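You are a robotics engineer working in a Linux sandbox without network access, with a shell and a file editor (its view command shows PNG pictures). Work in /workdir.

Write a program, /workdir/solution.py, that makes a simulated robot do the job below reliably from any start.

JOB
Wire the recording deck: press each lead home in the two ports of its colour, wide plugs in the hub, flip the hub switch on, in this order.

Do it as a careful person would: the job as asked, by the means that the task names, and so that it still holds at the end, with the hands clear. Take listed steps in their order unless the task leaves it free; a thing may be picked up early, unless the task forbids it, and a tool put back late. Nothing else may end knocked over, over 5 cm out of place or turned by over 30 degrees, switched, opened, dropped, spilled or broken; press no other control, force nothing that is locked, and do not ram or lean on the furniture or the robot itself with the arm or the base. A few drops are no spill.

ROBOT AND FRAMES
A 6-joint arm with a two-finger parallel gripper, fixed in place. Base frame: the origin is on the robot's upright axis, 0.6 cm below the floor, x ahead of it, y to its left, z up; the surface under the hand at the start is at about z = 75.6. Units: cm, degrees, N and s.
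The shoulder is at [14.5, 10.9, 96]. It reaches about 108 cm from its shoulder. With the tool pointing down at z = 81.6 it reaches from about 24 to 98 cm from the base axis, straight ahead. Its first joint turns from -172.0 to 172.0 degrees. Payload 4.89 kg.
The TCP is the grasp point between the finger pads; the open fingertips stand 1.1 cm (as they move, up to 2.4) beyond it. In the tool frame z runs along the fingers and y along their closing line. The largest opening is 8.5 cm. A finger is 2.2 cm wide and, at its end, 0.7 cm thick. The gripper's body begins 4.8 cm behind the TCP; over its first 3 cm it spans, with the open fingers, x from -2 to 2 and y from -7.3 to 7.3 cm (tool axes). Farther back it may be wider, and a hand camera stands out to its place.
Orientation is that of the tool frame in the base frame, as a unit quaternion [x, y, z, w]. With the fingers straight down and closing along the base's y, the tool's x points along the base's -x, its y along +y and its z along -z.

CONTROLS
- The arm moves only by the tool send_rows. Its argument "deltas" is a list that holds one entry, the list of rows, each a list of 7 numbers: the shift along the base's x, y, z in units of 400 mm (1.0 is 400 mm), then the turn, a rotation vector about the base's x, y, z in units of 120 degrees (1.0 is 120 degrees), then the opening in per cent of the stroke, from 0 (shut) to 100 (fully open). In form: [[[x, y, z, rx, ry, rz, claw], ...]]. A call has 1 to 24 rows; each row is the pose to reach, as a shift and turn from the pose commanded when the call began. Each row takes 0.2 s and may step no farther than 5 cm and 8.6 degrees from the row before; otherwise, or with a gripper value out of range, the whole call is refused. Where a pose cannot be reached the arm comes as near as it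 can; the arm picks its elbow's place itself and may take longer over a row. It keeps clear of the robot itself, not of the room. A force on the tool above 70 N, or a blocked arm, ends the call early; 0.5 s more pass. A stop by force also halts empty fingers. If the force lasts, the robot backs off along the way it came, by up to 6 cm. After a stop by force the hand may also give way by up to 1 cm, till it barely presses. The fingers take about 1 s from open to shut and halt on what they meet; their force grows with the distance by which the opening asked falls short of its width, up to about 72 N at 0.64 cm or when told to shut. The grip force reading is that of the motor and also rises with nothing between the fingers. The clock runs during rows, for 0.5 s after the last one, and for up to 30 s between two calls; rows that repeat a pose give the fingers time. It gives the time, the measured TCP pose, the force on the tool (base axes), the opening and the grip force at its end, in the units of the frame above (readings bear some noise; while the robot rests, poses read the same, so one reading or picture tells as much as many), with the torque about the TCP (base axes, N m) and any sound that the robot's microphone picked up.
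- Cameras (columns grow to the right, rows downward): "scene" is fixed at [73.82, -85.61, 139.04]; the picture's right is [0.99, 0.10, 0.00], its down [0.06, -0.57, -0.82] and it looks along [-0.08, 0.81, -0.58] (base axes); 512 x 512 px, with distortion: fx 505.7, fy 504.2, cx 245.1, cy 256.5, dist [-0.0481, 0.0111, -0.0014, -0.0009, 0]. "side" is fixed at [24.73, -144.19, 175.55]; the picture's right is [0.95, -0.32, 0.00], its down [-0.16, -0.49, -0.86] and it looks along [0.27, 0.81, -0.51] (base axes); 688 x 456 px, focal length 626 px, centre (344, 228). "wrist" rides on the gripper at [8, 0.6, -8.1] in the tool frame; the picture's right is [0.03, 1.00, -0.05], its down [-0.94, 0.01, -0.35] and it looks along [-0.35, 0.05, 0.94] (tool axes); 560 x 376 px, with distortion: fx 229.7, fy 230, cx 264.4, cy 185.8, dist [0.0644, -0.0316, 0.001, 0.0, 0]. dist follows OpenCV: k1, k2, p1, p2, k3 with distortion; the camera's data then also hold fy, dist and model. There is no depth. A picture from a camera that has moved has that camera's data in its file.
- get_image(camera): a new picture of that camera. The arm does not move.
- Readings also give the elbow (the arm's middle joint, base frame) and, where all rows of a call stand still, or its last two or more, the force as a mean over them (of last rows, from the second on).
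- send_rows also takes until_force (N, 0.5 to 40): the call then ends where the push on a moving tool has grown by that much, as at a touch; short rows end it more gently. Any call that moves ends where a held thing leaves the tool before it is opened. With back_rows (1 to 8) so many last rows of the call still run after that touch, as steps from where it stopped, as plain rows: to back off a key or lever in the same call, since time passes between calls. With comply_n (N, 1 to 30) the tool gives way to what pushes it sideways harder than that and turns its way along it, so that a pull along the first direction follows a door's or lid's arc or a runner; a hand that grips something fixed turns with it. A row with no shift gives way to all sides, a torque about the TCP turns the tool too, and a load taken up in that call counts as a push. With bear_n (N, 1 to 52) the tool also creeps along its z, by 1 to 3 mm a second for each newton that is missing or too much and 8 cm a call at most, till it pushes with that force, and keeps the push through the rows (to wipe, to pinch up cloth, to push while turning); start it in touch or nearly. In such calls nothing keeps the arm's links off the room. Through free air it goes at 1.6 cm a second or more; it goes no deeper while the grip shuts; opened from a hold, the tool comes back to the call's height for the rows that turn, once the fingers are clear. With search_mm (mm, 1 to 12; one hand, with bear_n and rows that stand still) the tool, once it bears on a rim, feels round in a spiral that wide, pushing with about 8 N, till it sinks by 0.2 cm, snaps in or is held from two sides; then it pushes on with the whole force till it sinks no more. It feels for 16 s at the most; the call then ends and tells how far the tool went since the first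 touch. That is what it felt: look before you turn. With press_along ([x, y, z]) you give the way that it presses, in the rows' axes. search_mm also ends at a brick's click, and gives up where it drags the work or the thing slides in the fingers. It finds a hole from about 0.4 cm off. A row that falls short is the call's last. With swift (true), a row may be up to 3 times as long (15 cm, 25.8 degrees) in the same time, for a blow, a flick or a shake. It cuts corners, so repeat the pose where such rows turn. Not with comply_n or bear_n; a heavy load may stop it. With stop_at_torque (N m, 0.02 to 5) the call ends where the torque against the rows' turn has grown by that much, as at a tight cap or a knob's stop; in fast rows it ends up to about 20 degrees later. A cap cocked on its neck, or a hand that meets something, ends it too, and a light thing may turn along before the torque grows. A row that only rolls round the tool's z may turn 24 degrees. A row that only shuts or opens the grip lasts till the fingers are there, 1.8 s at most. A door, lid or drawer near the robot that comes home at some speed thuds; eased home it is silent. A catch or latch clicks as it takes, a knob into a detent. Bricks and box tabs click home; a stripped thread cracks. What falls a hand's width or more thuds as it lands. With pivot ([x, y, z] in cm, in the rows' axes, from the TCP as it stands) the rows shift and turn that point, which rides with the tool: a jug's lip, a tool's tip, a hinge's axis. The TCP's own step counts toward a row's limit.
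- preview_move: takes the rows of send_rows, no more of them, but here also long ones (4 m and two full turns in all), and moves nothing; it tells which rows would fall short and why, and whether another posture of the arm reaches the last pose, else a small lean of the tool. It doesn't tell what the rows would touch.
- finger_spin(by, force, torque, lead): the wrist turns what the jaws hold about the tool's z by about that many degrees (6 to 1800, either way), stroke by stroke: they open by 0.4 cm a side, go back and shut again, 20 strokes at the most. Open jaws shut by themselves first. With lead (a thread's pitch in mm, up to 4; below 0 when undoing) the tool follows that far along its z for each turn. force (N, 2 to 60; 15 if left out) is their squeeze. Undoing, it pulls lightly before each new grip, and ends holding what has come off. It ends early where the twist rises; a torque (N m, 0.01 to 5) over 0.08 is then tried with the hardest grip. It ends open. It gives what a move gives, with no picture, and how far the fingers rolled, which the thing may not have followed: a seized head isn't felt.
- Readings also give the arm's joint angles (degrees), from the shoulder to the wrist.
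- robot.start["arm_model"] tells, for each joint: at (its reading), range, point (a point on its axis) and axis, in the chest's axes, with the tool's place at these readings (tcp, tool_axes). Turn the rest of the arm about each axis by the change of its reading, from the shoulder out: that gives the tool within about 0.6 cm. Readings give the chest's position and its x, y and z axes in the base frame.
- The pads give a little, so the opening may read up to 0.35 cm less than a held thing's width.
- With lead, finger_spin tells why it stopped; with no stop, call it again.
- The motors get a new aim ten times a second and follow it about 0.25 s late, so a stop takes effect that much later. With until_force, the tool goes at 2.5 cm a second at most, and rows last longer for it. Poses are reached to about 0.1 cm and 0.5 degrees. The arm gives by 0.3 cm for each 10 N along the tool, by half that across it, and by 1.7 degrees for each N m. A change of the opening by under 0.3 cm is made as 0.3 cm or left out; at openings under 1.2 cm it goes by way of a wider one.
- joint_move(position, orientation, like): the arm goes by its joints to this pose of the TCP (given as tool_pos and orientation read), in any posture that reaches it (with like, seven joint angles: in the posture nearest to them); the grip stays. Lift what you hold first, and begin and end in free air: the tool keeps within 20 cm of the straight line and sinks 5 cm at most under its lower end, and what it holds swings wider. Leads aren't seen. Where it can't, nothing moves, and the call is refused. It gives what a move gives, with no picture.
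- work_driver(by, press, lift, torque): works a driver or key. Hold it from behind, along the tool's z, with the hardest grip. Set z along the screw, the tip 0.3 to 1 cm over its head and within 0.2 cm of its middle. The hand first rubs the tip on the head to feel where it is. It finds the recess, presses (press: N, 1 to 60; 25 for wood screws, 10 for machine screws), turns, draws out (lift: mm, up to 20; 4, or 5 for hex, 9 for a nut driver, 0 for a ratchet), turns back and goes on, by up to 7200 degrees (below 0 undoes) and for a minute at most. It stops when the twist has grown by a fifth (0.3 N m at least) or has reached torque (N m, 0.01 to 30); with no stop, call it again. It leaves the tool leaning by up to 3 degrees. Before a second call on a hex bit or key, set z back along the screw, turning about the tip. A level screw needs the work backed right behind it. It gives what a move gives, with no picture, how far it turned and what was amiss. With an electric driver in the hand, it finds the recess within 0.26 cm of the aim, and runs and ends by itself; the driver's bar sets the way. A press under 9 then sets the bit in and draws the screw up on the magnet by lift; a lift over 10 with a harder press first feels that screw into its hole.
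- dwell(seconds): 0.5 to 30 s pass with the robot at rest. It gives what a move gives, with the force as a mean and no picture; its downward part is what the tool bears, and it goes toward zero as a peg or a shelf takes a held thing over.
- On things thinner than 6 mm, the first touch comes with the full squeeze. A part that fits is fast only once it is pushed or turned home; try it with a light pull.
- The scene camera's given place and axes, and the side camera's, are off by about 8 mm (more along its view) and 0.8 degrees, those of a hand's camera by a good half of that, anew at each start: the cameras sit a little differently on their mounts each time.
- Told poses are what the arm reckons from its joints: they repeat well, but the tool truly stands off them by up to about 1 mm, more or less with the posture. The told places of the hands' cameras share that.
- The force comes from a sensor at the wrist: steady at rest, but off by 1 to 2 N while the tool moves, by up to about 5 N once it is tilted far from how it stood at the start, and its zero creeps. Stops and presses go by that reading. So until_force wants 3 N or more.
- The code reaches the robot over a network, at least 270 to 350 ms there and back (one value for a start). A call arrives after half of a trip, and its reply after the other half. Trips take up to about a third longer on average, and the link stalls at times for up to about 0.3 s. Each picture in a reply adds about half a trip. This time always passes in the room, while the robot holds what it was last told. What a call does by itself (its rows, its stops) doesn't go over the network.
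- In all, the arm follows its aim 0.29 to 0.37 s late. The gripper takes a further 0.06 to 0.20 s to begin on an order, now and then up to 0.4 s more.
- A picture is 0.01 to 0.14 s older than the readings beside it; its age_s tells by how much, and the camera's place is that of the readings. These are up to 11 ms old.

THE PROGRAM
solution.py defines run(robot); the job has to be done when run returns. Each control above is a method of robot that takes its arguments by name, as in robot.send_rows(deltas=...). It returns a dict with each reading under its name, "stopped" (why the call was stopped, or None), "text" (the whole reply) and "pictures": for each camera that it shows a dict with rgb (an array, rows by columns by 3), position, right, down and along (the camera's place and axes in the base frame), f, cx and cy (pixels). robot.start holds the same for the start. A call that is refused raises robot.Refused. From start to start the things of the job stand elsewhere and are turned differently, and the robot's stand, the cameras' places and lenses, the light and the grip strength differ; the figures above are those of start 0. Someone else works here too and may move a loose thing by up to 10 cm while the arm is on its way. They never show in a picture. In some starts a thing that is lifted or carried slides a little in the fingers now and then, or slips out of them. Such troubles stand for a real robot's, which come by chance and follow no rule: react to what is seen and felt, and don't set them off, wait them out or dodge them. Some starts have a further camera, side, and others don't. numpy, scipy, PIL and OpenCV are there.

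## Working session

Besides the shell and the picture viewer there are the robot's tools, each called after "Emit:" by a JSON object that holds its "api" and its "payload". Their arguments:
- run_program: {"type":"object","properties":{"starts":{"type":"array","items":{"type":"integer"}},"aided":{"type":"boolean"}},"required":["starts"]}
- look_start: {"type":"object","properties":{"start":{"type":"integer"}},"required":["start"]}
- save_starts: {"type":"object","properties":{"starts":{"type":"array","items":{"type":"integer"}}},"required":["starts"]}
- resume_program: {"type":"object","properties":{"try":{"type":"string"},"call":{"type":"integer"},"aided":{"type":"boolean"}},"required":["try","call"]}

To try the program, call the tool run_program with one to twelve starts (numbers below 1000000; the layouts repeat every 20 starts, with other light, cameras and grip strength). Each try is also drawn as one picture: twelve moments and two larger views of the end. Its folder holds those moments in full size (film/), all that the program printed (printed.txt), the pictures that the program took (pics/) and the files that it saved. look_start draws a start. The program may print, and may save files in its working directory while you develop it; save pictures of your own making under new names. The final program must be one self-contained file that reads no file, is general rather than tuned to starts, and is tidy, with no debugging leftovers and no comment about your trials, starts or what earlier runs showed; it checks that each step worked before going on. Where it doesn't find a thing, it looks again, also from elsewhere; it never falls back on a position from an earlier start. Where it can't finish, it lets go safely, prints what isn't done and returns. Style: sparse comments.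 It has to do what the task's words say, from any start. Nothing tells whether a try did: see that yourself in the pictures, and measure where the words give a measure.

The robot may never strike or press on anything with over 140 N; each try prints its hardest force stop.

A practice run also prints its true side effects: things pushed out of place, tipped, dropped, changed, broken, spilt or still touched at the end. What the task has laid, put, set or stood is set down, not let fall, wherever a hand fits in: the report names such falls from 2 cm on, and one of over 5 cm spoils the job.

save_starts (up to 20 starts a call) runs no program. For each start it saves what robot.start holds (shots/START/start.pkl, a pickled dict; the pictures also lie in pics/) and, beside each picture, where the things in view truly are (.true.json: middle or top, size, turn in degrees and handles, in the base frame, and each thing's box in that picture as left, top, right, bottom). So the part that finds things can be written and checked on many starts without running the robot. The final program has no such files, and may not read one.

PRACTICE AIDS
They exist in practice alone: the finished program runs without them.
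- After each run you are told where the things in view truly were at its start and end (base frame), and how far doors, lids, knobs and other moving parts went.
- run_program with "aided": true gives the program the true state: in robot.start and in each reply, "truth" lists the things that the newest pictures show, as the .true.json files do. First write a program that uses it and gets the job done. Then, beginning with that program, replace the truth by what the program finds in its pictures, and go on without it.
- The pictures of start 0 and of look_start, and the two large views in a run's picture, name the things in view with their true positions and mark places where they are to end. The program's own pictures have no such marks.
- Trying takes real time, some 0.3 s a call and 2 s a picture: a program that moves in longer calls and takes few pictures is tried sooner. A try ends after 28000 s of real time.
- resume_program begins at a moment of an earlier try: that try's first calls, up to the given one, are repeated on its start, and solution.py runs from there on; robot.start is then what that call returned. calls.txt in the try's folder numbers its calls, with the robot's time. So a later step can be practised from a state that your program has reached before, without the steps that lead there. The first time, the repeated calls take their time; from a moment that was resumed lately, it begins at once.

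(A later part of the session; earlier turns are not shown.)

```bash
cd /workdir; sed -n 420,600p src/g_job.py; cat src/b_deck.py src/dev.py
```

```text
    def relocate(self, lead, middle, leeway):
        """Moves a whole lead, by the bend of its loop, to about this y."""
        reach = distance_to(lead.ends, lead.cord)
        bend = reach[reach < LOOP_LENGTH + 3].max()
        goal = loop_place(lead.colour, middle, leeway, self.tops)
        note(f'  -> move {lead.colour}', goal[:2]) #DEV
        self.shifts[lead.colour] += 1
        self.fumbles[lead.colour] = 0
        place = self.pinch(lead, lambda points: 0.6 * abs(distance_to(lead.ends, points) - bend))
        if place:
            self.lay_loop(lead, place, goal)
        return bool(place)

    def tug(self, lead):
        """Draws an end that can't be made out or reached into the open, by its cord."""
        note(f'  -> tug {lead.colour}') #DEV
        place = self.pinch(lead, lambda points: 0.2 * abs(distance_to(lead.ends, points) - 5))
        if place:
            gripped = self.arm.pose
            end = lead.ends[distance_to(place.p[None], lead.ends).argmin()]
            for spot in free_spots(lead.colour, end, self.leads, self.tops, self.deck)[0]:
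                tool = gripped.shifted(*(spot - end)[:2])
                if self.deck.fits(tool, PINCH_GAP):
                    self.carry(tool.shifted(z=CARRY_Z))
                    break
            self.lower(gripped.p[2] + 0.05)
        return bool(place)

    def advance(self, lead, piled):
        """Does the next step toward wiring this lead; True if it went as planned."""
        options, span = self.options(lead), self.deck.span(lead.colour)
        if not self.deck.begun(lead.colour) and self.shifts[lead.colour] < 4 + self.setbacks[lead.colour] / 2:
            easy = sum(grasp.cost < 1 for *_, grasp in options) == 2
            awkward = self.deck.crossed(lead) or self.fumbles[lead.colour] > 1
            if remote(lead.lane, span) > 0.75 or awkward or (piled and not easy and self.deck.open(span)):
                near_end = span[abs(span - lead.lane.mean()).argmin()]
                return self.relocate(lead, span.mean() if self.deck.open(span) else near_end, 8)
        if not options:
            return self.tug(lead)
        _, plug, port, grasp = options[0]
        note(f'  -> {plug.kind.name} {plug.colour} to {port.y:.1f}') #DEV
        if self.wire(plug, port, grasp):
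            return True
        self.setbacks[port] += 1
        self.fumbles[port.colour] += 1
        self.tried.append(grasp.tool)
        return False

    def step(self):
        leads = self.leads
        levels = np.array([self.levels[lead.colour] for lead in leads])
        efforts = np.array([1 + 0.5 * self.shifts[lead.colour] + (lead.cord[:, 1].max() > 28) for lead in leads])
        lead, berth = plan_work(leads, levels, efforts, self.deck)
        if berth is None:
            done = self.advance(lead, any(touch(lead, other) > 0.5 for other in leads if other is not lead))
        else:
            done = self.relocate(lead, berth, 2.5)
        if done:
            self.levels[lead.colour] = max(self.levels.values(), default=0) + 1
        else:
            note('   FAILED') #DEV
            self.setbacks[lead.colour] += 1

    def wire_all(self):
        for _ in range(ROUNDS):
            views = self.overview()
            note(f'round {_} call {ncalls()} t {self.arm.reply["time"]:.0f} seated {len(self.deck.seated)} latched {self.arm.latched} slid {self.deck.slid:.1f}') #DEV
            keep_state(self) #DEV
            if not self.check_seats(views):
                continue
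            in_sight = self.read_leads(views)
            show_round(self, views, self.plugs) #DEV
            if not self.deck.vacant:
                return True
            if _ >= DEV_ROUNDS: return False #DEV
            if not in_sight:
                self.read_leads(views + [read_colours(view) for view in self.look_from(WIDE_SEARCH)])
            if not self.leads:
                break
            self.step()
        return False

    def find_slider(self):
        """The middle of the red slider on top of the hub, or None."""
        cells = lattice(np.arange(1, 6.5, CELL), np.arange(-HUB_HALF, HUB_HALF, CELL), SLIDER_TOP - 0.2)
        views = []
        for stations in ([(-2, y, 23, -10) for y in (0, -12)], [(-6, y, 26, 0) for y in (-6, 6)]):
            views += [read_colours(view) for view in self.look_from(stations)]
            blobs, count = ndimage.label(hull(views, cells, lambda v: v.member["red"]) > 0.5)
            sizes = np.bincount(blobs.ravel())[1:]
            if count and sizes.max() > 50:
                note('  slider', cells[blobs == sizes.argmax() + 1].mean(0), sizes) #DEV
                return cells[blobs == sizes.argmax() + 1].mean(0)
        return None

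    def switch_on(self):
        arm = self.arm
        first = slider = self.find_slider()
        for force in (12, 25, 40):
            if slider is None:
                break
            beside = Pose((slider[0], slider[1] + 2.2, SLIDER_TOP - 1.2 + SHUT_REACH), attitude())
            arm.move(beside.shifted(z=4), gap=0, rest=5)
            arm.move(beside, step=0.5, until_force=5)
            arm.move(beside.shifted(y=first[1] - slider[1] - 5.5), step=0.2, until_force=force)
            note('  pushed', arm.pose.p - beside.p, arm.force, extra(arm.reply)) #DEV
            arm.move(arm.pose.shifted(y=0.6))
            slider = self.find_slider()
            if slider is not None and first[1] - slider[1] > 2:
                return True
        return False


def read_ports(arm):
    """Surveys the deck from close by; its ports, or None unless all twelve are made out."""
    places, views = survey(arm)
    if len(places) != PORT_COUNT:
        return None
    middle = Pose((0, places[3:9, 1].mean(), 0))
    arm.frame = arm.frame * middle
    views = [read_colours(arm.place(view)) for view in views]
    ports = []
    for place in middle.inv()(places):
        colour = label_colour(views, place)
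        ports.append(Port(colour, LEADS[colour][int(abs(place[1]) > HUB_HALF)], place[1]))
    return ports if len({(port.colour, abs(port.y) > HUB_HALF) for port in ports}) == PORT_COUNT else None


def sight_deck(arm, glance):
    """A rough frame for the deck, as seen from high above."""
    arm.move(arm.frame.inv() * arm.home * Pose(glance), rest=2, gap=STROKE)
    return find_deck([arm.picture("scene"), arm.picture("wrist")])


def locate(arm):
    """Sets the arm's frame on the deck and returns the deck, looking from elsewhere if need be."""
    for glance in GLANCES:
        arm.frame, arm.mount_fix = sight_deck(arm, glance), Pose()
        if ports := read_ports(arm):
            return Deck(arm.frame, ports)
    return None


def run(robot):
    arm = Arm(robot)
    deck = locate(arm)
    if not deck:
        print("Not done: the ports could not be made out; no lead is wired and the hub is off.")
        return
    job, switched = Job(arm, deck), False
    register(job) #DEV
    try:
        switched = job.wire_all() and job.switch_on()
        if switched and arm.latched < PORT_COUNT:
            job.wire_all()
    except (LookupError, robot.Refused) as trouble:
        print("Stopped:", trouble)
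        note(_tb.format_exc()) #DEV
    job.let_go()
    for port in deck.vacant:
        print(f"Not done: a {port.kind.name} {port.colour} plug is not in its port.")
    if arm.latched < len(deck.seated):
        print("Not done: a plug has not snapped home.")
    if not switched:
        print("Not done: the hub is not switched on.")


def warmth(view):
    rgb = cv2.GaussianBlur(view.rgb, (0, 0), 0.8) + 8
    return np.clip(np.log((rgb[..., 0] + rgb[..., 1]) / (2 * rgb[..., 2])), -0.1, 0.7)


def deck_outline(margin):
    """Points just off the plate's near side and its two ends, from the plate's middle."""
    hx, hy = DECK_SIZE[0] / 2, DECK_SIZE[1] / 2
    xs, ys = np.arange(1 - hx, hx - 7), np.arange(1 - hy, hy)
    return np.vstack([lattice(-hx - margin, ys, 0), lattice(xs, hy + margin, 0),
                      lattice(xs, -hy - margin, 0)])


def find_deck(views):
    """The grey plate on the wooden table, as a rough deck frame."""
    axis = np.arange(-130.0, 130.0)
    tops = [sample(warmth(v), v.project(lattice(axis, axis, TABLE_Z + DECK_THICK)), np.nan)
            for v in views]
    best = (-1, None)
    for yaw in np.arange(-180, 180, 2.0):
        turned = lattice(np.arange(10.0, 130), np.arange(-110.0, 110), 0) @ rot("z", yaw).T
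        score = 0
        for top in tops:
            image = sample(top, turned[..., 1::-1] - axis[0], np.nan)
            across = np.nan_to_num(np.clip(np.roll(image, 1, 0) - np.roll(image, -1, 0), -0.3, 0.3))
            along = np.nan_to_num(np.clip(np.roll(image, 1, 1) - np.roll(image, -1, 1), -0.3, 0.3))
            across = np.roll(cv2.blur(across, (int(DECK_SIZE[1]), 3)), int(DECK_SIZE[0] / 2), 0)
            along = np.roll(cv2.blur(along, (3, int(DECK_SIZE[0]) - 6)), 3, 0)
            half = int(DECK_SIZE[1] / 2)
            score = score + 2 * across + np.roll(along, half, 1) - np.roll(along, -half, 1)
        peak = np.unravel_index(np.argmax(score), score.shape)
        if score[peak] > best[0]:
            best = (score[peak], np.array([*turned[peak][:2], yaw]))

    maps = [warmth(v) for v in views]

    def contrast(guess, margin):
        plate = Pose((*guess[:2], TABLE_Z + DECK_THICK), rot("z", guess[2]))
        steps = [sample(m, v.project(plate(deck_outline(margin))), np.nan)
                 - sample(m, v.project(plate(deck_outline(-margin))), np.nan)
                 for v, m in zip(views, maps)]
        return np.nan_to_num(np.clip(steps, -0.3, 0.3)).mean()

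    guess = best[1]
    for step in (1.0, 1.0, 0.5, 0.5, 0.25):
        trials = guess + step * lattice(*[(0, -1, 1)] * 3).reshape(-1, 3)
        guess = max(trials, key=lambda t: contrast(t, 1.5) + contrast(t, 0.6))
    plate = Pose((*guess[:2], TABLE_Z + DECK_THICK), rot("z", guess[2]))
    return plate * Pose((FACE_FROM_MIDDLE, 0, 0))


import pickle as _pk, traceback as _tb
from PIL import Image as _Im
np.set_printoptions(precision=2, suppress=True, linewidth=200)
DEV_ROUNDS = 30
_D = {'notes': None, 'job': None, 'robot': None, 'save': True}
def note(*a):
    if _D['notes'] is None: _D['notes'] = open('notes.txt', 'w')
    print(*a, file=_D['notes'], flush=True)
class Logger:
    def __init__(s, robot):
        s._r = robot; s.start = robot.start; s.Refused = robot.Refused; s.log = [('start', {}, robot.start)]; s.truth = []
    def __getattr__(s, name):
        def call(**kw):
            r = getattr(s._r, name)(**kw)
            q = dict(r)
            if r.get('pictures'):
                q['pictures'] = {c: {**p, 'rgb': cv2.imencode('.png', np.asarray(p['rgb'], np.uint8))[1]} for c, p in r['pictures'].items()}
                s.truth = r.get('truth', [])
            else: q.pop('truth', None)
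            s.log.append((name, kw, q))
            return r
        return call
def ncalls(): return len(_D['robot'].log) - 1
def register(job):
    _D['job'] = job; a = job.arm
    note('frame', a.frame.p, round(a.frame.yaw, 1), a.mount.p, ' '.join(f'{p.colour[0]}{p.y:.2f}' for p in job.deck.ports))
def extra(r, n=60):
    return [l[:n] for l in r['text'].split('\n') if not l.startswith(('chest', 'elbow', 'joint', 'time', 'tool_pos', 'orient', 'force', 'mean f', 'wrist_t', 'opening', 'gripper_f'))] or ''
def leverage(arm):
    e = arm.pose((-1.1, 0, 2.41)); F = np.array(arm.reply['force']) @ arm.frame.R
    return f"P {-(np.array(arm.reply['wrist_torque']) @ arm.frame.R * 100 + np.cross(arm.pose.p - e, F))[1] / 2.8:.0f}"
def _true(plug):
    F = _D['job'].arm.frame
    T = [(F.inv() * Pose(t['centre'], rot('z', t['yaw'] + 90)) * Pose((2.1 - t['size'][2] / 2, 0, 0)), t['tilt']) for t in _D['robot'].truth if t['name'] == f'{plug.kind.name} {plug.colour} plug']
    if not T: return ''
    P, tilt = min(T, key=lambda t: np.linalg.norm(t[0].p - plug.pose.p))
    return f'true {plug.pose.inv()(P.p)} {wrap(P.yaw - plug.pose.yaw):.0f} tilt {tilt}'
def _draw(v, plugs, s):
    im = cv2.resize(np.clip(v.balanced * 70, 0, 255).astype(np.uint8), None, fx=s, fy=s, interpolation=cv2.INTER_CUBIC)
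    for p in plugs:
        for q in (v.project(p.pose(silhouette(p, v)[0])) + .5) * s - .5: cv2.circle(im, tuple(np.round(q).astype(int).tolist()), 0, (255, 0, 255), -1)
    return im
def _crop(im, q, name):
    if _D['save']: _Im.fromarray(cv2.getRectSubPix(im, (300, 300), (float(q[0]), float(q[1])))).save(f'd{ncalls():04d}_{name}.jpg', quality=90)
def show_grasp(job, plug, g, v):
    t = flat(plug.pose).inv() * g.tool
    note('   grasp', f'cost {g.cost:.2f} firm {g.firm} body {g.on_body} gap {g.gap:.2f}', t((0, 0, SHUT_REACH)), f'skew {heading(t):.0f} lean {np.degrees(np.arcsin(-g.tool.R[2, 0])):.0f} z {plug.pose.p[2]:.2f}', _true(plug))
    im = _draw(v, [plug], 2)
    for s in (1, -1):
        c = g.tool([(x, s * (g.gap / 2 + y), SHUT_REACH) for x, y in ((-1.1, 0), (1.1, 0), (1.1, .72), (-1.1, .72))])
        cv2.polylines(im, [np.round(v.project(c) * 2).astype(np.int32)], True, (0, 255, 255))
    _crop(im, v.project(plug.pose((-1, 0, 0))) * 2, 'grasp')
def show_pinch(tool, v, gap):
    im = _draw(v, [], 2)
    for s in (1, -1):
        c = tool([(x, s * (gap / 2 + y), SHUT_REACH) for x, y in ((-1.1, 0), (1.1, 0), (1.1, .72), (-1.1, .72))])
        cv2.polylines(im, [np.round(v.project(c) * 2).astype(np.int32)], True, (0, 255, 255))
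    _crop(im, v.project(tool((0, 0, SHUT_REACH))) * 2, 'grasp')
def keep_state(job):
    a, d = job.arm, job.deck
    _D.setdefault('frames', []).append((ncalls(), a.frame.p, a.frame.R, [k for k, p in enumerate(d.ports) if p in d.seated]))
    _D.setdefault('levels', {})[ncalls()] = dict(job.levels), dict(job.shifts)
    if _D['save']: _pk.dump({'fix': (a.mount_fix.p, a.mount_fix.R), 'told': (a.told_mount.p, a.told_mount.R), 'ports': [(p.colour, p.y) for p in d.ports], 'frames': _D['frames'], 'levels': _D['levels']}, open('cal.pkl', 'wb'))
def show_held(job, plug, hold, fit, v):
    d = (job.arm.pose * hold).inv() * fit.pose
    note('   held', d.p, f'pitch {Rotation.from_matrix(d.R).as_rotvec(degrees=True)[1]:.1f} score {fit.score:.2f} kept {plug.score:.2f}', _true(fit))
    _crop(_draw(v, [fit], 3), v.project(fit.pose.p) * 3, 'held')
def show_round(job, views, plugs):
    cells = lattice(np.arange(-31, 3, .1), np.arange(-44, 36, .1), 0.5); tot = 0; wt = 1e-12
    for v in views:
        px = v.project(cells); s = cells - v.pose.p; w = (sample(v.clear, px) > .99) * (s[..., 2] ** 2 / (s ** 2).sum(-1)) ** 25
        tot = tot + sample(v.balanced, px) * w[..., None]; wt = wt + w[..., None]
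    im = np.clip(tot / wt * 70, 0, 255).astype(np.uint8)
    for p in plugs:
        c = p.pose([(x * 1.3, y * p.kind.half_width, 0) for x, y in ((-1, -1), (1, -1), (1.8, 0), (1, 1), (-1, 1))])
        cv2.polylines(im, [np.round((c[:, 1::-1] + (44, 31)) * 10).astype(np.int32)], True, (255, 0, 255))
    cv2.putText(im, f'call {ncalls()}', (5, 15), 0, .5, (255, 255, 255))
    if _D['save']: _Im.fromarray(im).save(f'd{ncalls():04d}_round.jpg', quality=90)
_run = run
def run(robot):
    _D['robot'] = robot = Logger(robot)
    try: _run(robot)
    except Exception: note(_tb.format_exc()); print('EXC')
    finally:
        if _D['save']: _pk.dump(robot.log, open('log.pkl', 'wb'))
```

```bash
cd /workdir; cat src/f_grasp.py src/f_plan.py
```

```text
WALL_Y = 33.7
HUB_HALF = 10.8
SHUT_REACH = 2.41
PINCH_GAP = 1.5
LOW_FLOOR, HIGH_FLOOR = 0.07, 0.47
LOCAL_X, LOCAL_Y = np.arange(-12, 5.01, CELL), np.arange(-7, 7.01, CELL)

# A firm grasp is good for pressing the plug home; any other only serves to lay it elsewhere.
Grasp = namedtuple("Grasp", "cost tool gap firm on_body")


@lru_cache(maxsize=None)
def hand_points(gap):
    """Points all over the gripper, in the tool frame."""
    half = gap / 2
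    links = [(1.1, half, half, 0, 3.8), (1.1, half + PAD_THICK, half + PAD_THICK, 0, 3.8),
             (0.8, half + 1.45, half + 1.45, 1.3, 3), (0.8, half + 1.45, half + 3.0, 3, 4.2),
             (1.95, half + 0.2, 0.5, 3.8, 10), (1.95, half + 1.9, 2.2, 3.8, 10),
             (1.2, half + 3.0, 6.5, 4.2, 8), (1.2, 6.5, 6.5, 8, 10),
             (4.0, 1.5, 1.5, 10.2, 24), (1.6, 4.2, 4.2, 10.2, 24), (4.5, 4.5, 4.5, 24, 34)]
    points = [(x * deep, side * (y0 + t * (y1 - y0)), SHUT_REACH - h0 - t * (h1 - h0))
              for deep, y0, y1, h0, h1 in links
              for x, side, t in product((-1, 0, 1), (-1, 1), np.linspace(0, 1, 5))]
    camera, connector = box(6, 10.3, 2.8, 2.2) - (0, 0, 8.7), box(-6.5, -3.5, 2.2, 2.5) - (0, 0, 11.5)
    return np.vstack([points, camera, connector])


class Deck:
    """The ports, those of them that hold their plugs, and the room left for the hand."""

    def __init__(self, frame, ports):
        self.frame, self.ports, self.seated = frame, ports, set()
        self.first_frame, self.wall_felt = frame, np.inf
        self.microphone_y = max((p.y for p in ports if p.colour == "orange"), key=abs)

    @property
    def vacant(self):
        return [port for port in self.ports if port not in self.seated]

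    @property
    def slid(self):
        middle = (-FACE_FROM_MIDDLE, 0, 0)
        return np.linalg.norm(self.frame(middle) - self.first_frame(middle))

    def span(self, colour):
        return np.sort([port.y for port in self.ports if port.colour == colour])

    def begun(self, colour):
        return any(port.colour == colour for port in self.seated)

    def open(self, span):
        return not any(span[0] < port.y < span[1] for port in self.seated)

    def crossed(self, lead, frame=Pose()):
        """Whether the lead's plugs lie in the other order than their ports, along this frame's y."""
        plugs = sorted(lead.plugs, key=lambda plug: frame.inv()(plug.pose.p)[1])
        ports = sorted((port for port in self.ports if port.colour == lead.colour), key=lambda port: port.y)
        return len(plugs) == 2 and plugs[0].kind != ports[0].kind

    def fits(self, tool, gap, wall=WALL_Y):
        x, y, z = tool(hand_points(round(gap, 1))).T
        blocked = (y > min(wall, self.wall_felt)) | (x > -0.1) & (z < np.where(y > HUB_HALF, 6.5, 5.1))
        blocked |= (x > 2.4) & (z < 7.5)
        blocked |= (x > 0.8) & (z < 9.8) & (abs(y - self.microphone_y) < 2.2)
        for port in self.seated:
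            blocked |= (x > -3.7) & (z < 3.1) & (abs(y - port.y) < port.kind.half_width + 0.15)
        place = self.frame(tool.p)
        wrist = heading(tool) + wrap(self.frame.yaw - np.degrees(np.arctan2(place[1], place[0])) + 12)
        return abs(wrist) < 160 and not blocked.any()

    def entry(self, port, hold, gap):
        """The seated pose for a plug held like this, rolled a little if the wall asks for it."""
        for roll in range(8 if self.wall_felt < np.inf else 1):
            pose = seat(port) * Pose(R=rot("x", roll))
            if self.fits(pose * hold.inv(), gap, WALL_Y + 0.5):
                return pose
        return None


def heading(tool):
    return np.degrees(np.arctan2(-tool.R[0, 1], tool.R[1, 1]))


def centred(pose, tool):
    """Where a plug comes to lie in the tool frame as the pads close on its flanks."""
    local = tool.inv() * pose
    along = local.R[:, 0] * (1, 0, 1)
    along /= np.linalg.norm(along)
    across = np.array([0, np.sign(local.R[1, 1]), 0])
    return Pose(local.p * (1, 0, 1), np.c_[along, across, np.cross(along, across)])


def hull(views, points, layer):
    """How surely these points are filled: the least that any view which sees them shows."""
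    least = np.full(points.shape[:-1], 2, np.float32)
    for view in views:
        least = np.minimum(least, sample(layer(view) + 2 * (1 - view.free), view.project(points), 2.0))
    return np.where(least > 1.01, 0, least)


def on_local(image, points):
    return sample(image, (points[..., ::-1] - (LOCAL_Y[0], LOCAL_X[0])) / CELL)


def direction(degrees):
    return np.stack([np.cos(np.radians(degrees)), np.sin(np.radians(degrees))], -1)


def trace_cord(own):
    """Follows the cord from the sleeve on a local map: rows of x, y and heading, 0.4 cm apart."""
    own = cv2.GaussianBlur(own, (0, 0), 1.5)
    path = [(SLEEVE_END, 0.0, 0.0)]
    bends = lattice(*[(0, -4, 4, -9, 9, -15, 15)] * 2, 0).reshape(-1, 3)[:, (0, 1, 1, 2, 2)]
    while len(path) < 19:
        angles = path[-1][2] + bends.cumsum(1)
        ahead = path[-1][:2] - 0.4 * direction(angles).cumsum(1)
        merit = on_local(own, ahead) @ (0.3, 0.25, 0.15, 0.15, 0.15) - 0.0003 * (bends ** 2).sum(1)
        best = merit.argmax()
        if merit[best] < 0.2:
            break
        path.append((*ahead[best, 0], angles[best, 0]))


def surroundings(plug, plugs, views, deck):
    """Local maps round a plug: other plugs, lying cords, raised cords, and its own colour."""
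    ground = flat(plug.pose)(lattice(LOCAL_X, LOCAL_Y, 0))
    views = sorted(views, key=lambda v: np.linalg.norm(v.pose.p - plug.pose.p))[:4]
    solid = np.zeros(ground.shape[:2], np.float32)
    for other in plugs:
        x, y, _ = np.moveaxis(flat(other.pose).inv()(ground), -1, 0)
        solid += (abs(x) < BODY_HALF + 0.05) & (abs(y) < other.kind.half_width + 0.05)
        solid += (x > SLEEVE_END) & (x < 0) & (abs(y) < 0.35)
        solid += (x > 0) & (x < BODY_HALF + other.kind.tip) & (abs(y) < other.kind.tip_half_width)
    lying = hull(views, ground + (0, 0, 0.25), lambda v: v.thin)
    raised = hull(views, ground + (0, 0, 1.15), lambda v: v.thin)
    for colour, z in product({port.colour for port in deck.seated}, (1.7, 2.2)):
        raised = np.maximum(raised, hull(views, ground + (0, 0, z), lambda v: v.member[colour] * v.thin))
    own = np.maximum(*(hull(views, ground + (0, 0, z), lambda v: v.member[plug.colour]) for z in (0.2, 0.5)))
    return np.dstack([solid, lying, raised]), own


def finger_places(plug, clutter, cord):
    """Yields places for the open fingers round body or cord, with what stands in their way."""
    kind = plug.kind
    xs = np.arange(SLEEVE_END, BODY_HALF + kind.tip, 0.1)
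    widths = np.select([xs < -BODY_HALF - 0.01, xs < BODY_HALF + 0.01], [0.35, kind.half_width], kind.tip_half_width)
    fine = ndimage.zoom(cord, (4, 1), order=1, mode="nearest")
    outline = np.vstack([np.c_[xs, widths], np.c_[xs, -widths]]
                        + [fine[:, :2] + r * direction(fine[:, 2] + 90) for r in (-0.2, 0, 0.2)]
                        + [lattice(x, np.linspace(-1, 1, 15) * kind.half_width, 0)[:, :2] for x in (-BODY_HALF, BODY_HALF)])
    anchors = [(x, 0, 0, skew) for x in (-0.45, -0.15, -0.8, 0.3, 0.8, 1.3, 1.75, -1.25, -1.75)
               for skew in (0, -12, 12, -25, 25, -40, 40)]
    anchors += [(*row, skew) for row in cord[2:-2:2] for skew in (0, -15, 15, -35, 35, -55, 55)]
    cells = lattice(LOCAL_X, LOCAL_Y, 0)[..., :2]
    inside = abs(cells[..., 1]) < np.interp(cells[..., 0], xs, widths, 0, 0)
    clutter = clutter * np.float32(~inside * ramp(cKDTree(outline).query(cells, distance_upper_bound=0.3)[0], 0.12, 0.22))[..., None]
    lengthwise, outward = np.linspace(-1.15, 1.15, 13)[:, None, None], np.arange(-2.45, 1.3, 0.1)[:, None]
    for x, y, angle, skew in anchors:
        along, across = direction(angle + skew), direction(angle + skew + 90)
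        near = outline[abs((outline - (x, y)) @ along) < PAD_HALF + 0.15] - (x, y)
        faces, in_way = [], np.zeros(4)
        for side in (across, -across):
            edge = (near @ side).max()
            strips = on_local(clutter, (x, y) + lengthwise * along + (edge + outward) * side).sum(0)
            swept = (0.02 * strips * (edge + outward > 0)).cumsum(0)[-5:]
            choices = np.c_[np.minimum(swept / (0.03, 0.2, 0.3), (9, 1, 1)), (0.3, 0.14, 0.05, 0.01, 0)]
            best = np.argmin(choices @ (2, 1, 1, 1))
            faces.append(edge + 0.12 + 0.1 * best)
            in_way += choices[best]
        middle = (x, y) + across * (faces[0] - faces[1]) / 2
        yield middle, angle + skew, sum(faces), np.copysign(np.hypot(x, y), x), abs(skew), in_way


def hand_at(middle, floor, angle, lean):
    """The tool's pose with the lowest edge of its fingertips at the height of the floor."""
    tips = Pose((*middle, floor + PAD_HALF * abs(np.sin(np.radians(lean)))), attitude(angle, lean))
    return tips * Pose((0, 0, -SHUT_REACH))


def repeats(tool, tried):
    return sum(2 * np.exp(-np.sum((tool.p - t.p) ** 2) - np.sum((tool.R - t.R) ** 2)) for t in tried)


def plan_grasp(plug, port, plugs, views, deck, tried=()):
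    """The best grasp of a loose plug; tool poses that were tried in vain are avoided."""
    clutter, own = surroundings(plug, plugs, views, deck)
    options = []
    for middle, angle, gap, offset, skew, in_way in finger_places(plug, clutter, trace_cord(own)):
        solid, lying, raised, tight = in_way
        cost = 2 * solid + 3.2 * raised + tight + 0.012 * skew
        on_body, floor = abs(offset) < 2, LOW_FLOOR
        if not on_body:
            cost += 0.4 + 0.07 * abs(offset) + 1.6 * lying
        elif lying > 0.4:
            cost, floor = cost + 0.8 + 0.4 * abs(offset + 0.45), HIGH_FLOOR
        else:
            cost += 1.6 * lying + 0.25 * abs(offset + 0.45)
        leans = {8: 0, 2: 0.05, 20: 0.2, -12: 0.3, 33: 0.5, -25: 0.5}
        if floor == HIGH_FLOOR or offset > 0.5:
            leans = {2: 0, 8: 0.15, -12: 0.7, 20: 0.9}
        for (lean, extra), flip in product(leans.items(), (0, 180)):
            firm = -0.9 < offset < 0 and skew < 30 and 0 < lean < 10 and not flip
            place = (middle, floor, angle + flip, lean, gap, on_body)
            options.append((cost + extra + 2 + flip / 300, False, place))
            if firm:
                options.append((cost + extra, True, place))

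    ground, best = flat(plug.pose), Grasp(np.inf, None, 0, False, False)
    for cost, firm, (middle, floor, angle, lean, gap, on_body) in sorted(options, key=lambda o: o[0]):
        if cost >= best.cost:
            break
        tool = ground * hand_at(middle, floor, angle, lean)
        cost += repeats(tool, tried)
        if cost < best.cost and deck.fits(tool, gap):
            if not firm or deck.entry(port, centred(plug.pose, tool), 2 * plug.kind.half_width):
                best = Grasp(cost, tool, gap, firm, on_body)
    return best


def plan_pinch(lead, wish, view, deck, tried):
    """A pinch of the cord where the wish costs least: its cost, place, tool pose and opening.

    The place's x points across the cord, to the side where the plugs lie."""
    spot = lead.cord[wish(lead.cord).argmin()]
    origin = spot + (4, 0, 0)
    cells = origin + lattice(LOCAL_X, LOCAL_Y, 0)
    pixels = view.project(cells)
    own, leads = sample(view.member[lead.colour] * view.thin, pixels), sample(view.thin, pixels)
    points = cells[(own > 0.5) & (distance_to(lead.cord, cells) < 1)][:, :2]
    lengthwise, outward = np.linspace(-1.3, 1.3, 14)[:, None, None], np.arange(-23, 24) / 10
    best = np.inf, None, None, 0
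    for point in points[::6]:
        near = points[np.linalg.norm(points - point, axis=1) < 1.2]
        if len(near) < 20:
            continue
        middle = near.mean(0)
        spreads, axes = np.linalg.eigh(np.cov(near.T))
        across = axes[:, 0] * np.sign(axes[:, 0] @ (lead.ends.mean(0)[:2] - middle))
        patch = middle - origin[:2] + lengthwise * axes[:, 1] + outward[:, None] * across
        others, itself = on_local(leads - own, patch).sum(0), on_local(own, patch).sum(0)
        in_way, gap = min(((others + itself * (abs(outward) > gap / 2 - 0.1))[abs(outward) < gap / 2 + 0.9].sum() - gap, gap)
                          for gap in (PINCH_GAP, 2.1, 2.8))
        cost = wish(middle) + 0.03 * in_way + 2 * ramp(spreads[1], 0.35, 0.15)
        place = Pose((*middle, 0), rot("z", np.degrees(np.arctan2(across[1], across[0]))))
        floor = on_ground(place(box(-1.5, 1.5, PAD_HALF, 0)))[:, 2].max() * 1.1 - 0.03
        for side, lean in product((90, -90), (0, 20, 35)):
            tool = place * hand_at((0, 0), floor, side, lean)
            total = cost + lean / 40 + 0.2 * ((side < 0) != deck.crossed(lead, place)) + repeats(tool, tried)
            if total < best[0] and deck.fits(tool, gap):
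                best = total, place, tool, gap
    return best


BERTHS = np.linspace(-27, 27, 11)
HALF_LANE = 4.6
LOOP_LENGTH = 17.3


def shared(one, two):
    """How far ranges overlap; below zero, the gap between them."""
    return np.minimum(one[..., 1], two[..., 1]) - np.maximum(one[..., 0], two[..., 0])


def remote(lane, span):
    return ramp(shared(lane, span), -2, -14)


def touch(one, two):
    """How far two leads lie across each other, from 0 to 1."""
    return (distance_to(one.cord, two.cord).min() < 0.45) * ramp(shared(one.lane, two.lane), 0.5, 3.5)


def stacking(contact, levels):
    """How much the lead of each column lies on top of the lead of each row."""
    return (levels > levels[:, None]) * contact


def plan_work(leads, levels, efforts, deck):
    """The next lead, with the berth to lay it in, or with None if it is to be wired.

    A seated cord traps what lies under it, so leads are moved until they can be wired in an
    order in which each lies on top and comes to lie over no loose one."""
    count = len(leads)
    spans = np.array([deck.span(lead.colour) for lead in leads])
    begun = np.array([deck.begun(lead.colour) for lead in leads])
    ranks = np.array(list(permutations(range(count))))
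    precedes = (ranks[:, :, None] < ranks[:, None]).reshape(len(ranks), -1).astype(float)
    encloses = shared(spans[:, None], spans) >= np.ptp(spans, axis=1)
    berths = BERTHS[:, None] + (-HALF_LANE, HALF_LANE)
    crossed = sum((0.7 * ramp(shared(berths, deck.span(port.colour)), 0, 3) for port in deck.seated), 0 * BERTHS)

    def weigh(spent, step, lanes, contact, levels):
        stack = stacking(contact, levels)
        buries = ramp(shared(spans[:, None] + (-2, 2), lanes), 0.3, 3.5)
        orders = precedes @ (3 * buries + 3 * stack + 2.5 * encloses + 4 * begun).ravel()
        fetching = np.maximum(1.6 * remote(lanes, spans), 0.8 * stack.max(0)).sum() + 0.3 * stack.sum()
        step = step or (leads[ranks[orders.argmin()].argmin()], None)
        return spent + orders.min() + fetching, spent, step, lanes, contact, levels

    contact = np.array([[touch(one, two) for one in leads] for two in leads])
    best = weigh(0, None, np.array([lead.lane for lead in leads]), contact, levels)
    plans = [best]
    for depth in range(5):
        longer = []
        for _, spent, step, lanes, contact, levels in plans:
            costs = spent + efforts + 9 * begun + 3 * stacking(contact, levels).sum(1)
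            for k, b in np.argwhere((costs[:, None] < best[0]) & (abs(lanes.mean(1)[:, None] - BERTHS) > 6)):
                moved, touching = np.arange(count) == k, contact.copy()
                touching[k] = touching[:, k] = ramp(shared(berths[b], lanes), 0, 2.5)
                longer.append(weigh(costs[k] + crossed[b], step if depth else (leads[k], BERTHS[b]),
                                    np.where(moved[:, None], berths[b], lanes), touching,
                                    np.where(moved, levels.max() + 1, levels)))
        plans = sorted(longer, key=lambda plan: plan[0])[:50]
        best = min([best] + plans, key=lambda plan: plan[0])
    note('  plan', round(best[0], 1), ' '.join(f'{l.colour[0].upper()}[{l.lane[0]:.0f},{l.lane[1]:.0f}]{len(l.plugs)}' + (f'>{q.mean():.0f}' if q[0] != l.lane[0] else '') for l, q in zip(leads, best[3]))) #DEV
    return best[2]


def loop_place(colour, middle, leeway, tops):
    """Where the bend of a lead is best laid so that it and its plugs rest on the bare deck."""
    others = np.clip(sum(top for other, top in tops.items() if other != colour), 0, 1)
    crowd = cv2.blur(others, (37, 45))
    places = lattice(np.arange(-25.5, -22.4, 0.5), np.arange(BERTHS[0], BERTHS[-1], 0.5), 0).reshape(-1, 3)
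    cost = ((places[:, 1] - middle) / leeway) ** 2 + 0.1 * abs(places[:, 0] + 25)
    cost += 6 * on_map(cv2.blur(others, (27, 33)), places)
    cost += sum(6 * on_map(crowd, places + (LOOP_LENGTH, y, 0)) for y in (-3.7, 3.7))
    return places[cost.argmin()]


def free_spots(colour, start, leads, tops, deck):
    """Places for laying down the end of a lead that lies at start, the best first, with their costs."""
    spots = lattice(np.arange(-14, -5.4, 0.75), np.arange(-27, 24.1, 0.75), 0).reshape(-1, 3)
    others = np.clip(sum(tops.values()) - 0.7 * tops[colour], 0, 1)
    way = distance_to(start[None], spots)
    cost = 14 * on_map(cv2.blur(others, (50, 55)), spots) + 0.08 * way + 1.5 * ramp(way, 4, 2)
    cost += 0.05 * abs(spots[:, 0] + 8) + 0.03 * np.maximum(-shared(spots[:, (1, 1)], deck.span(colour)), 0)
    for lead in leads:
        if lead.colour != colour:
            cost += ramp(shared(spots[:, (1, 1)], lead.lane), -3, 0)
            continue
        for mate in (plug.pose.p for plug in lead.plugs if np.linalg.norm(plug.pose.p - start) > 0.9):
            cost += 2 * ramp(distance_to(mate[None], spots), 6.5, 3)
            cost += 1.5 * ((spots[:, 1] - mate[1]) * (start[1] - mate[1]) < 0)
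    order = np.argsort(cost)
    return spots[order], cost[order]
```

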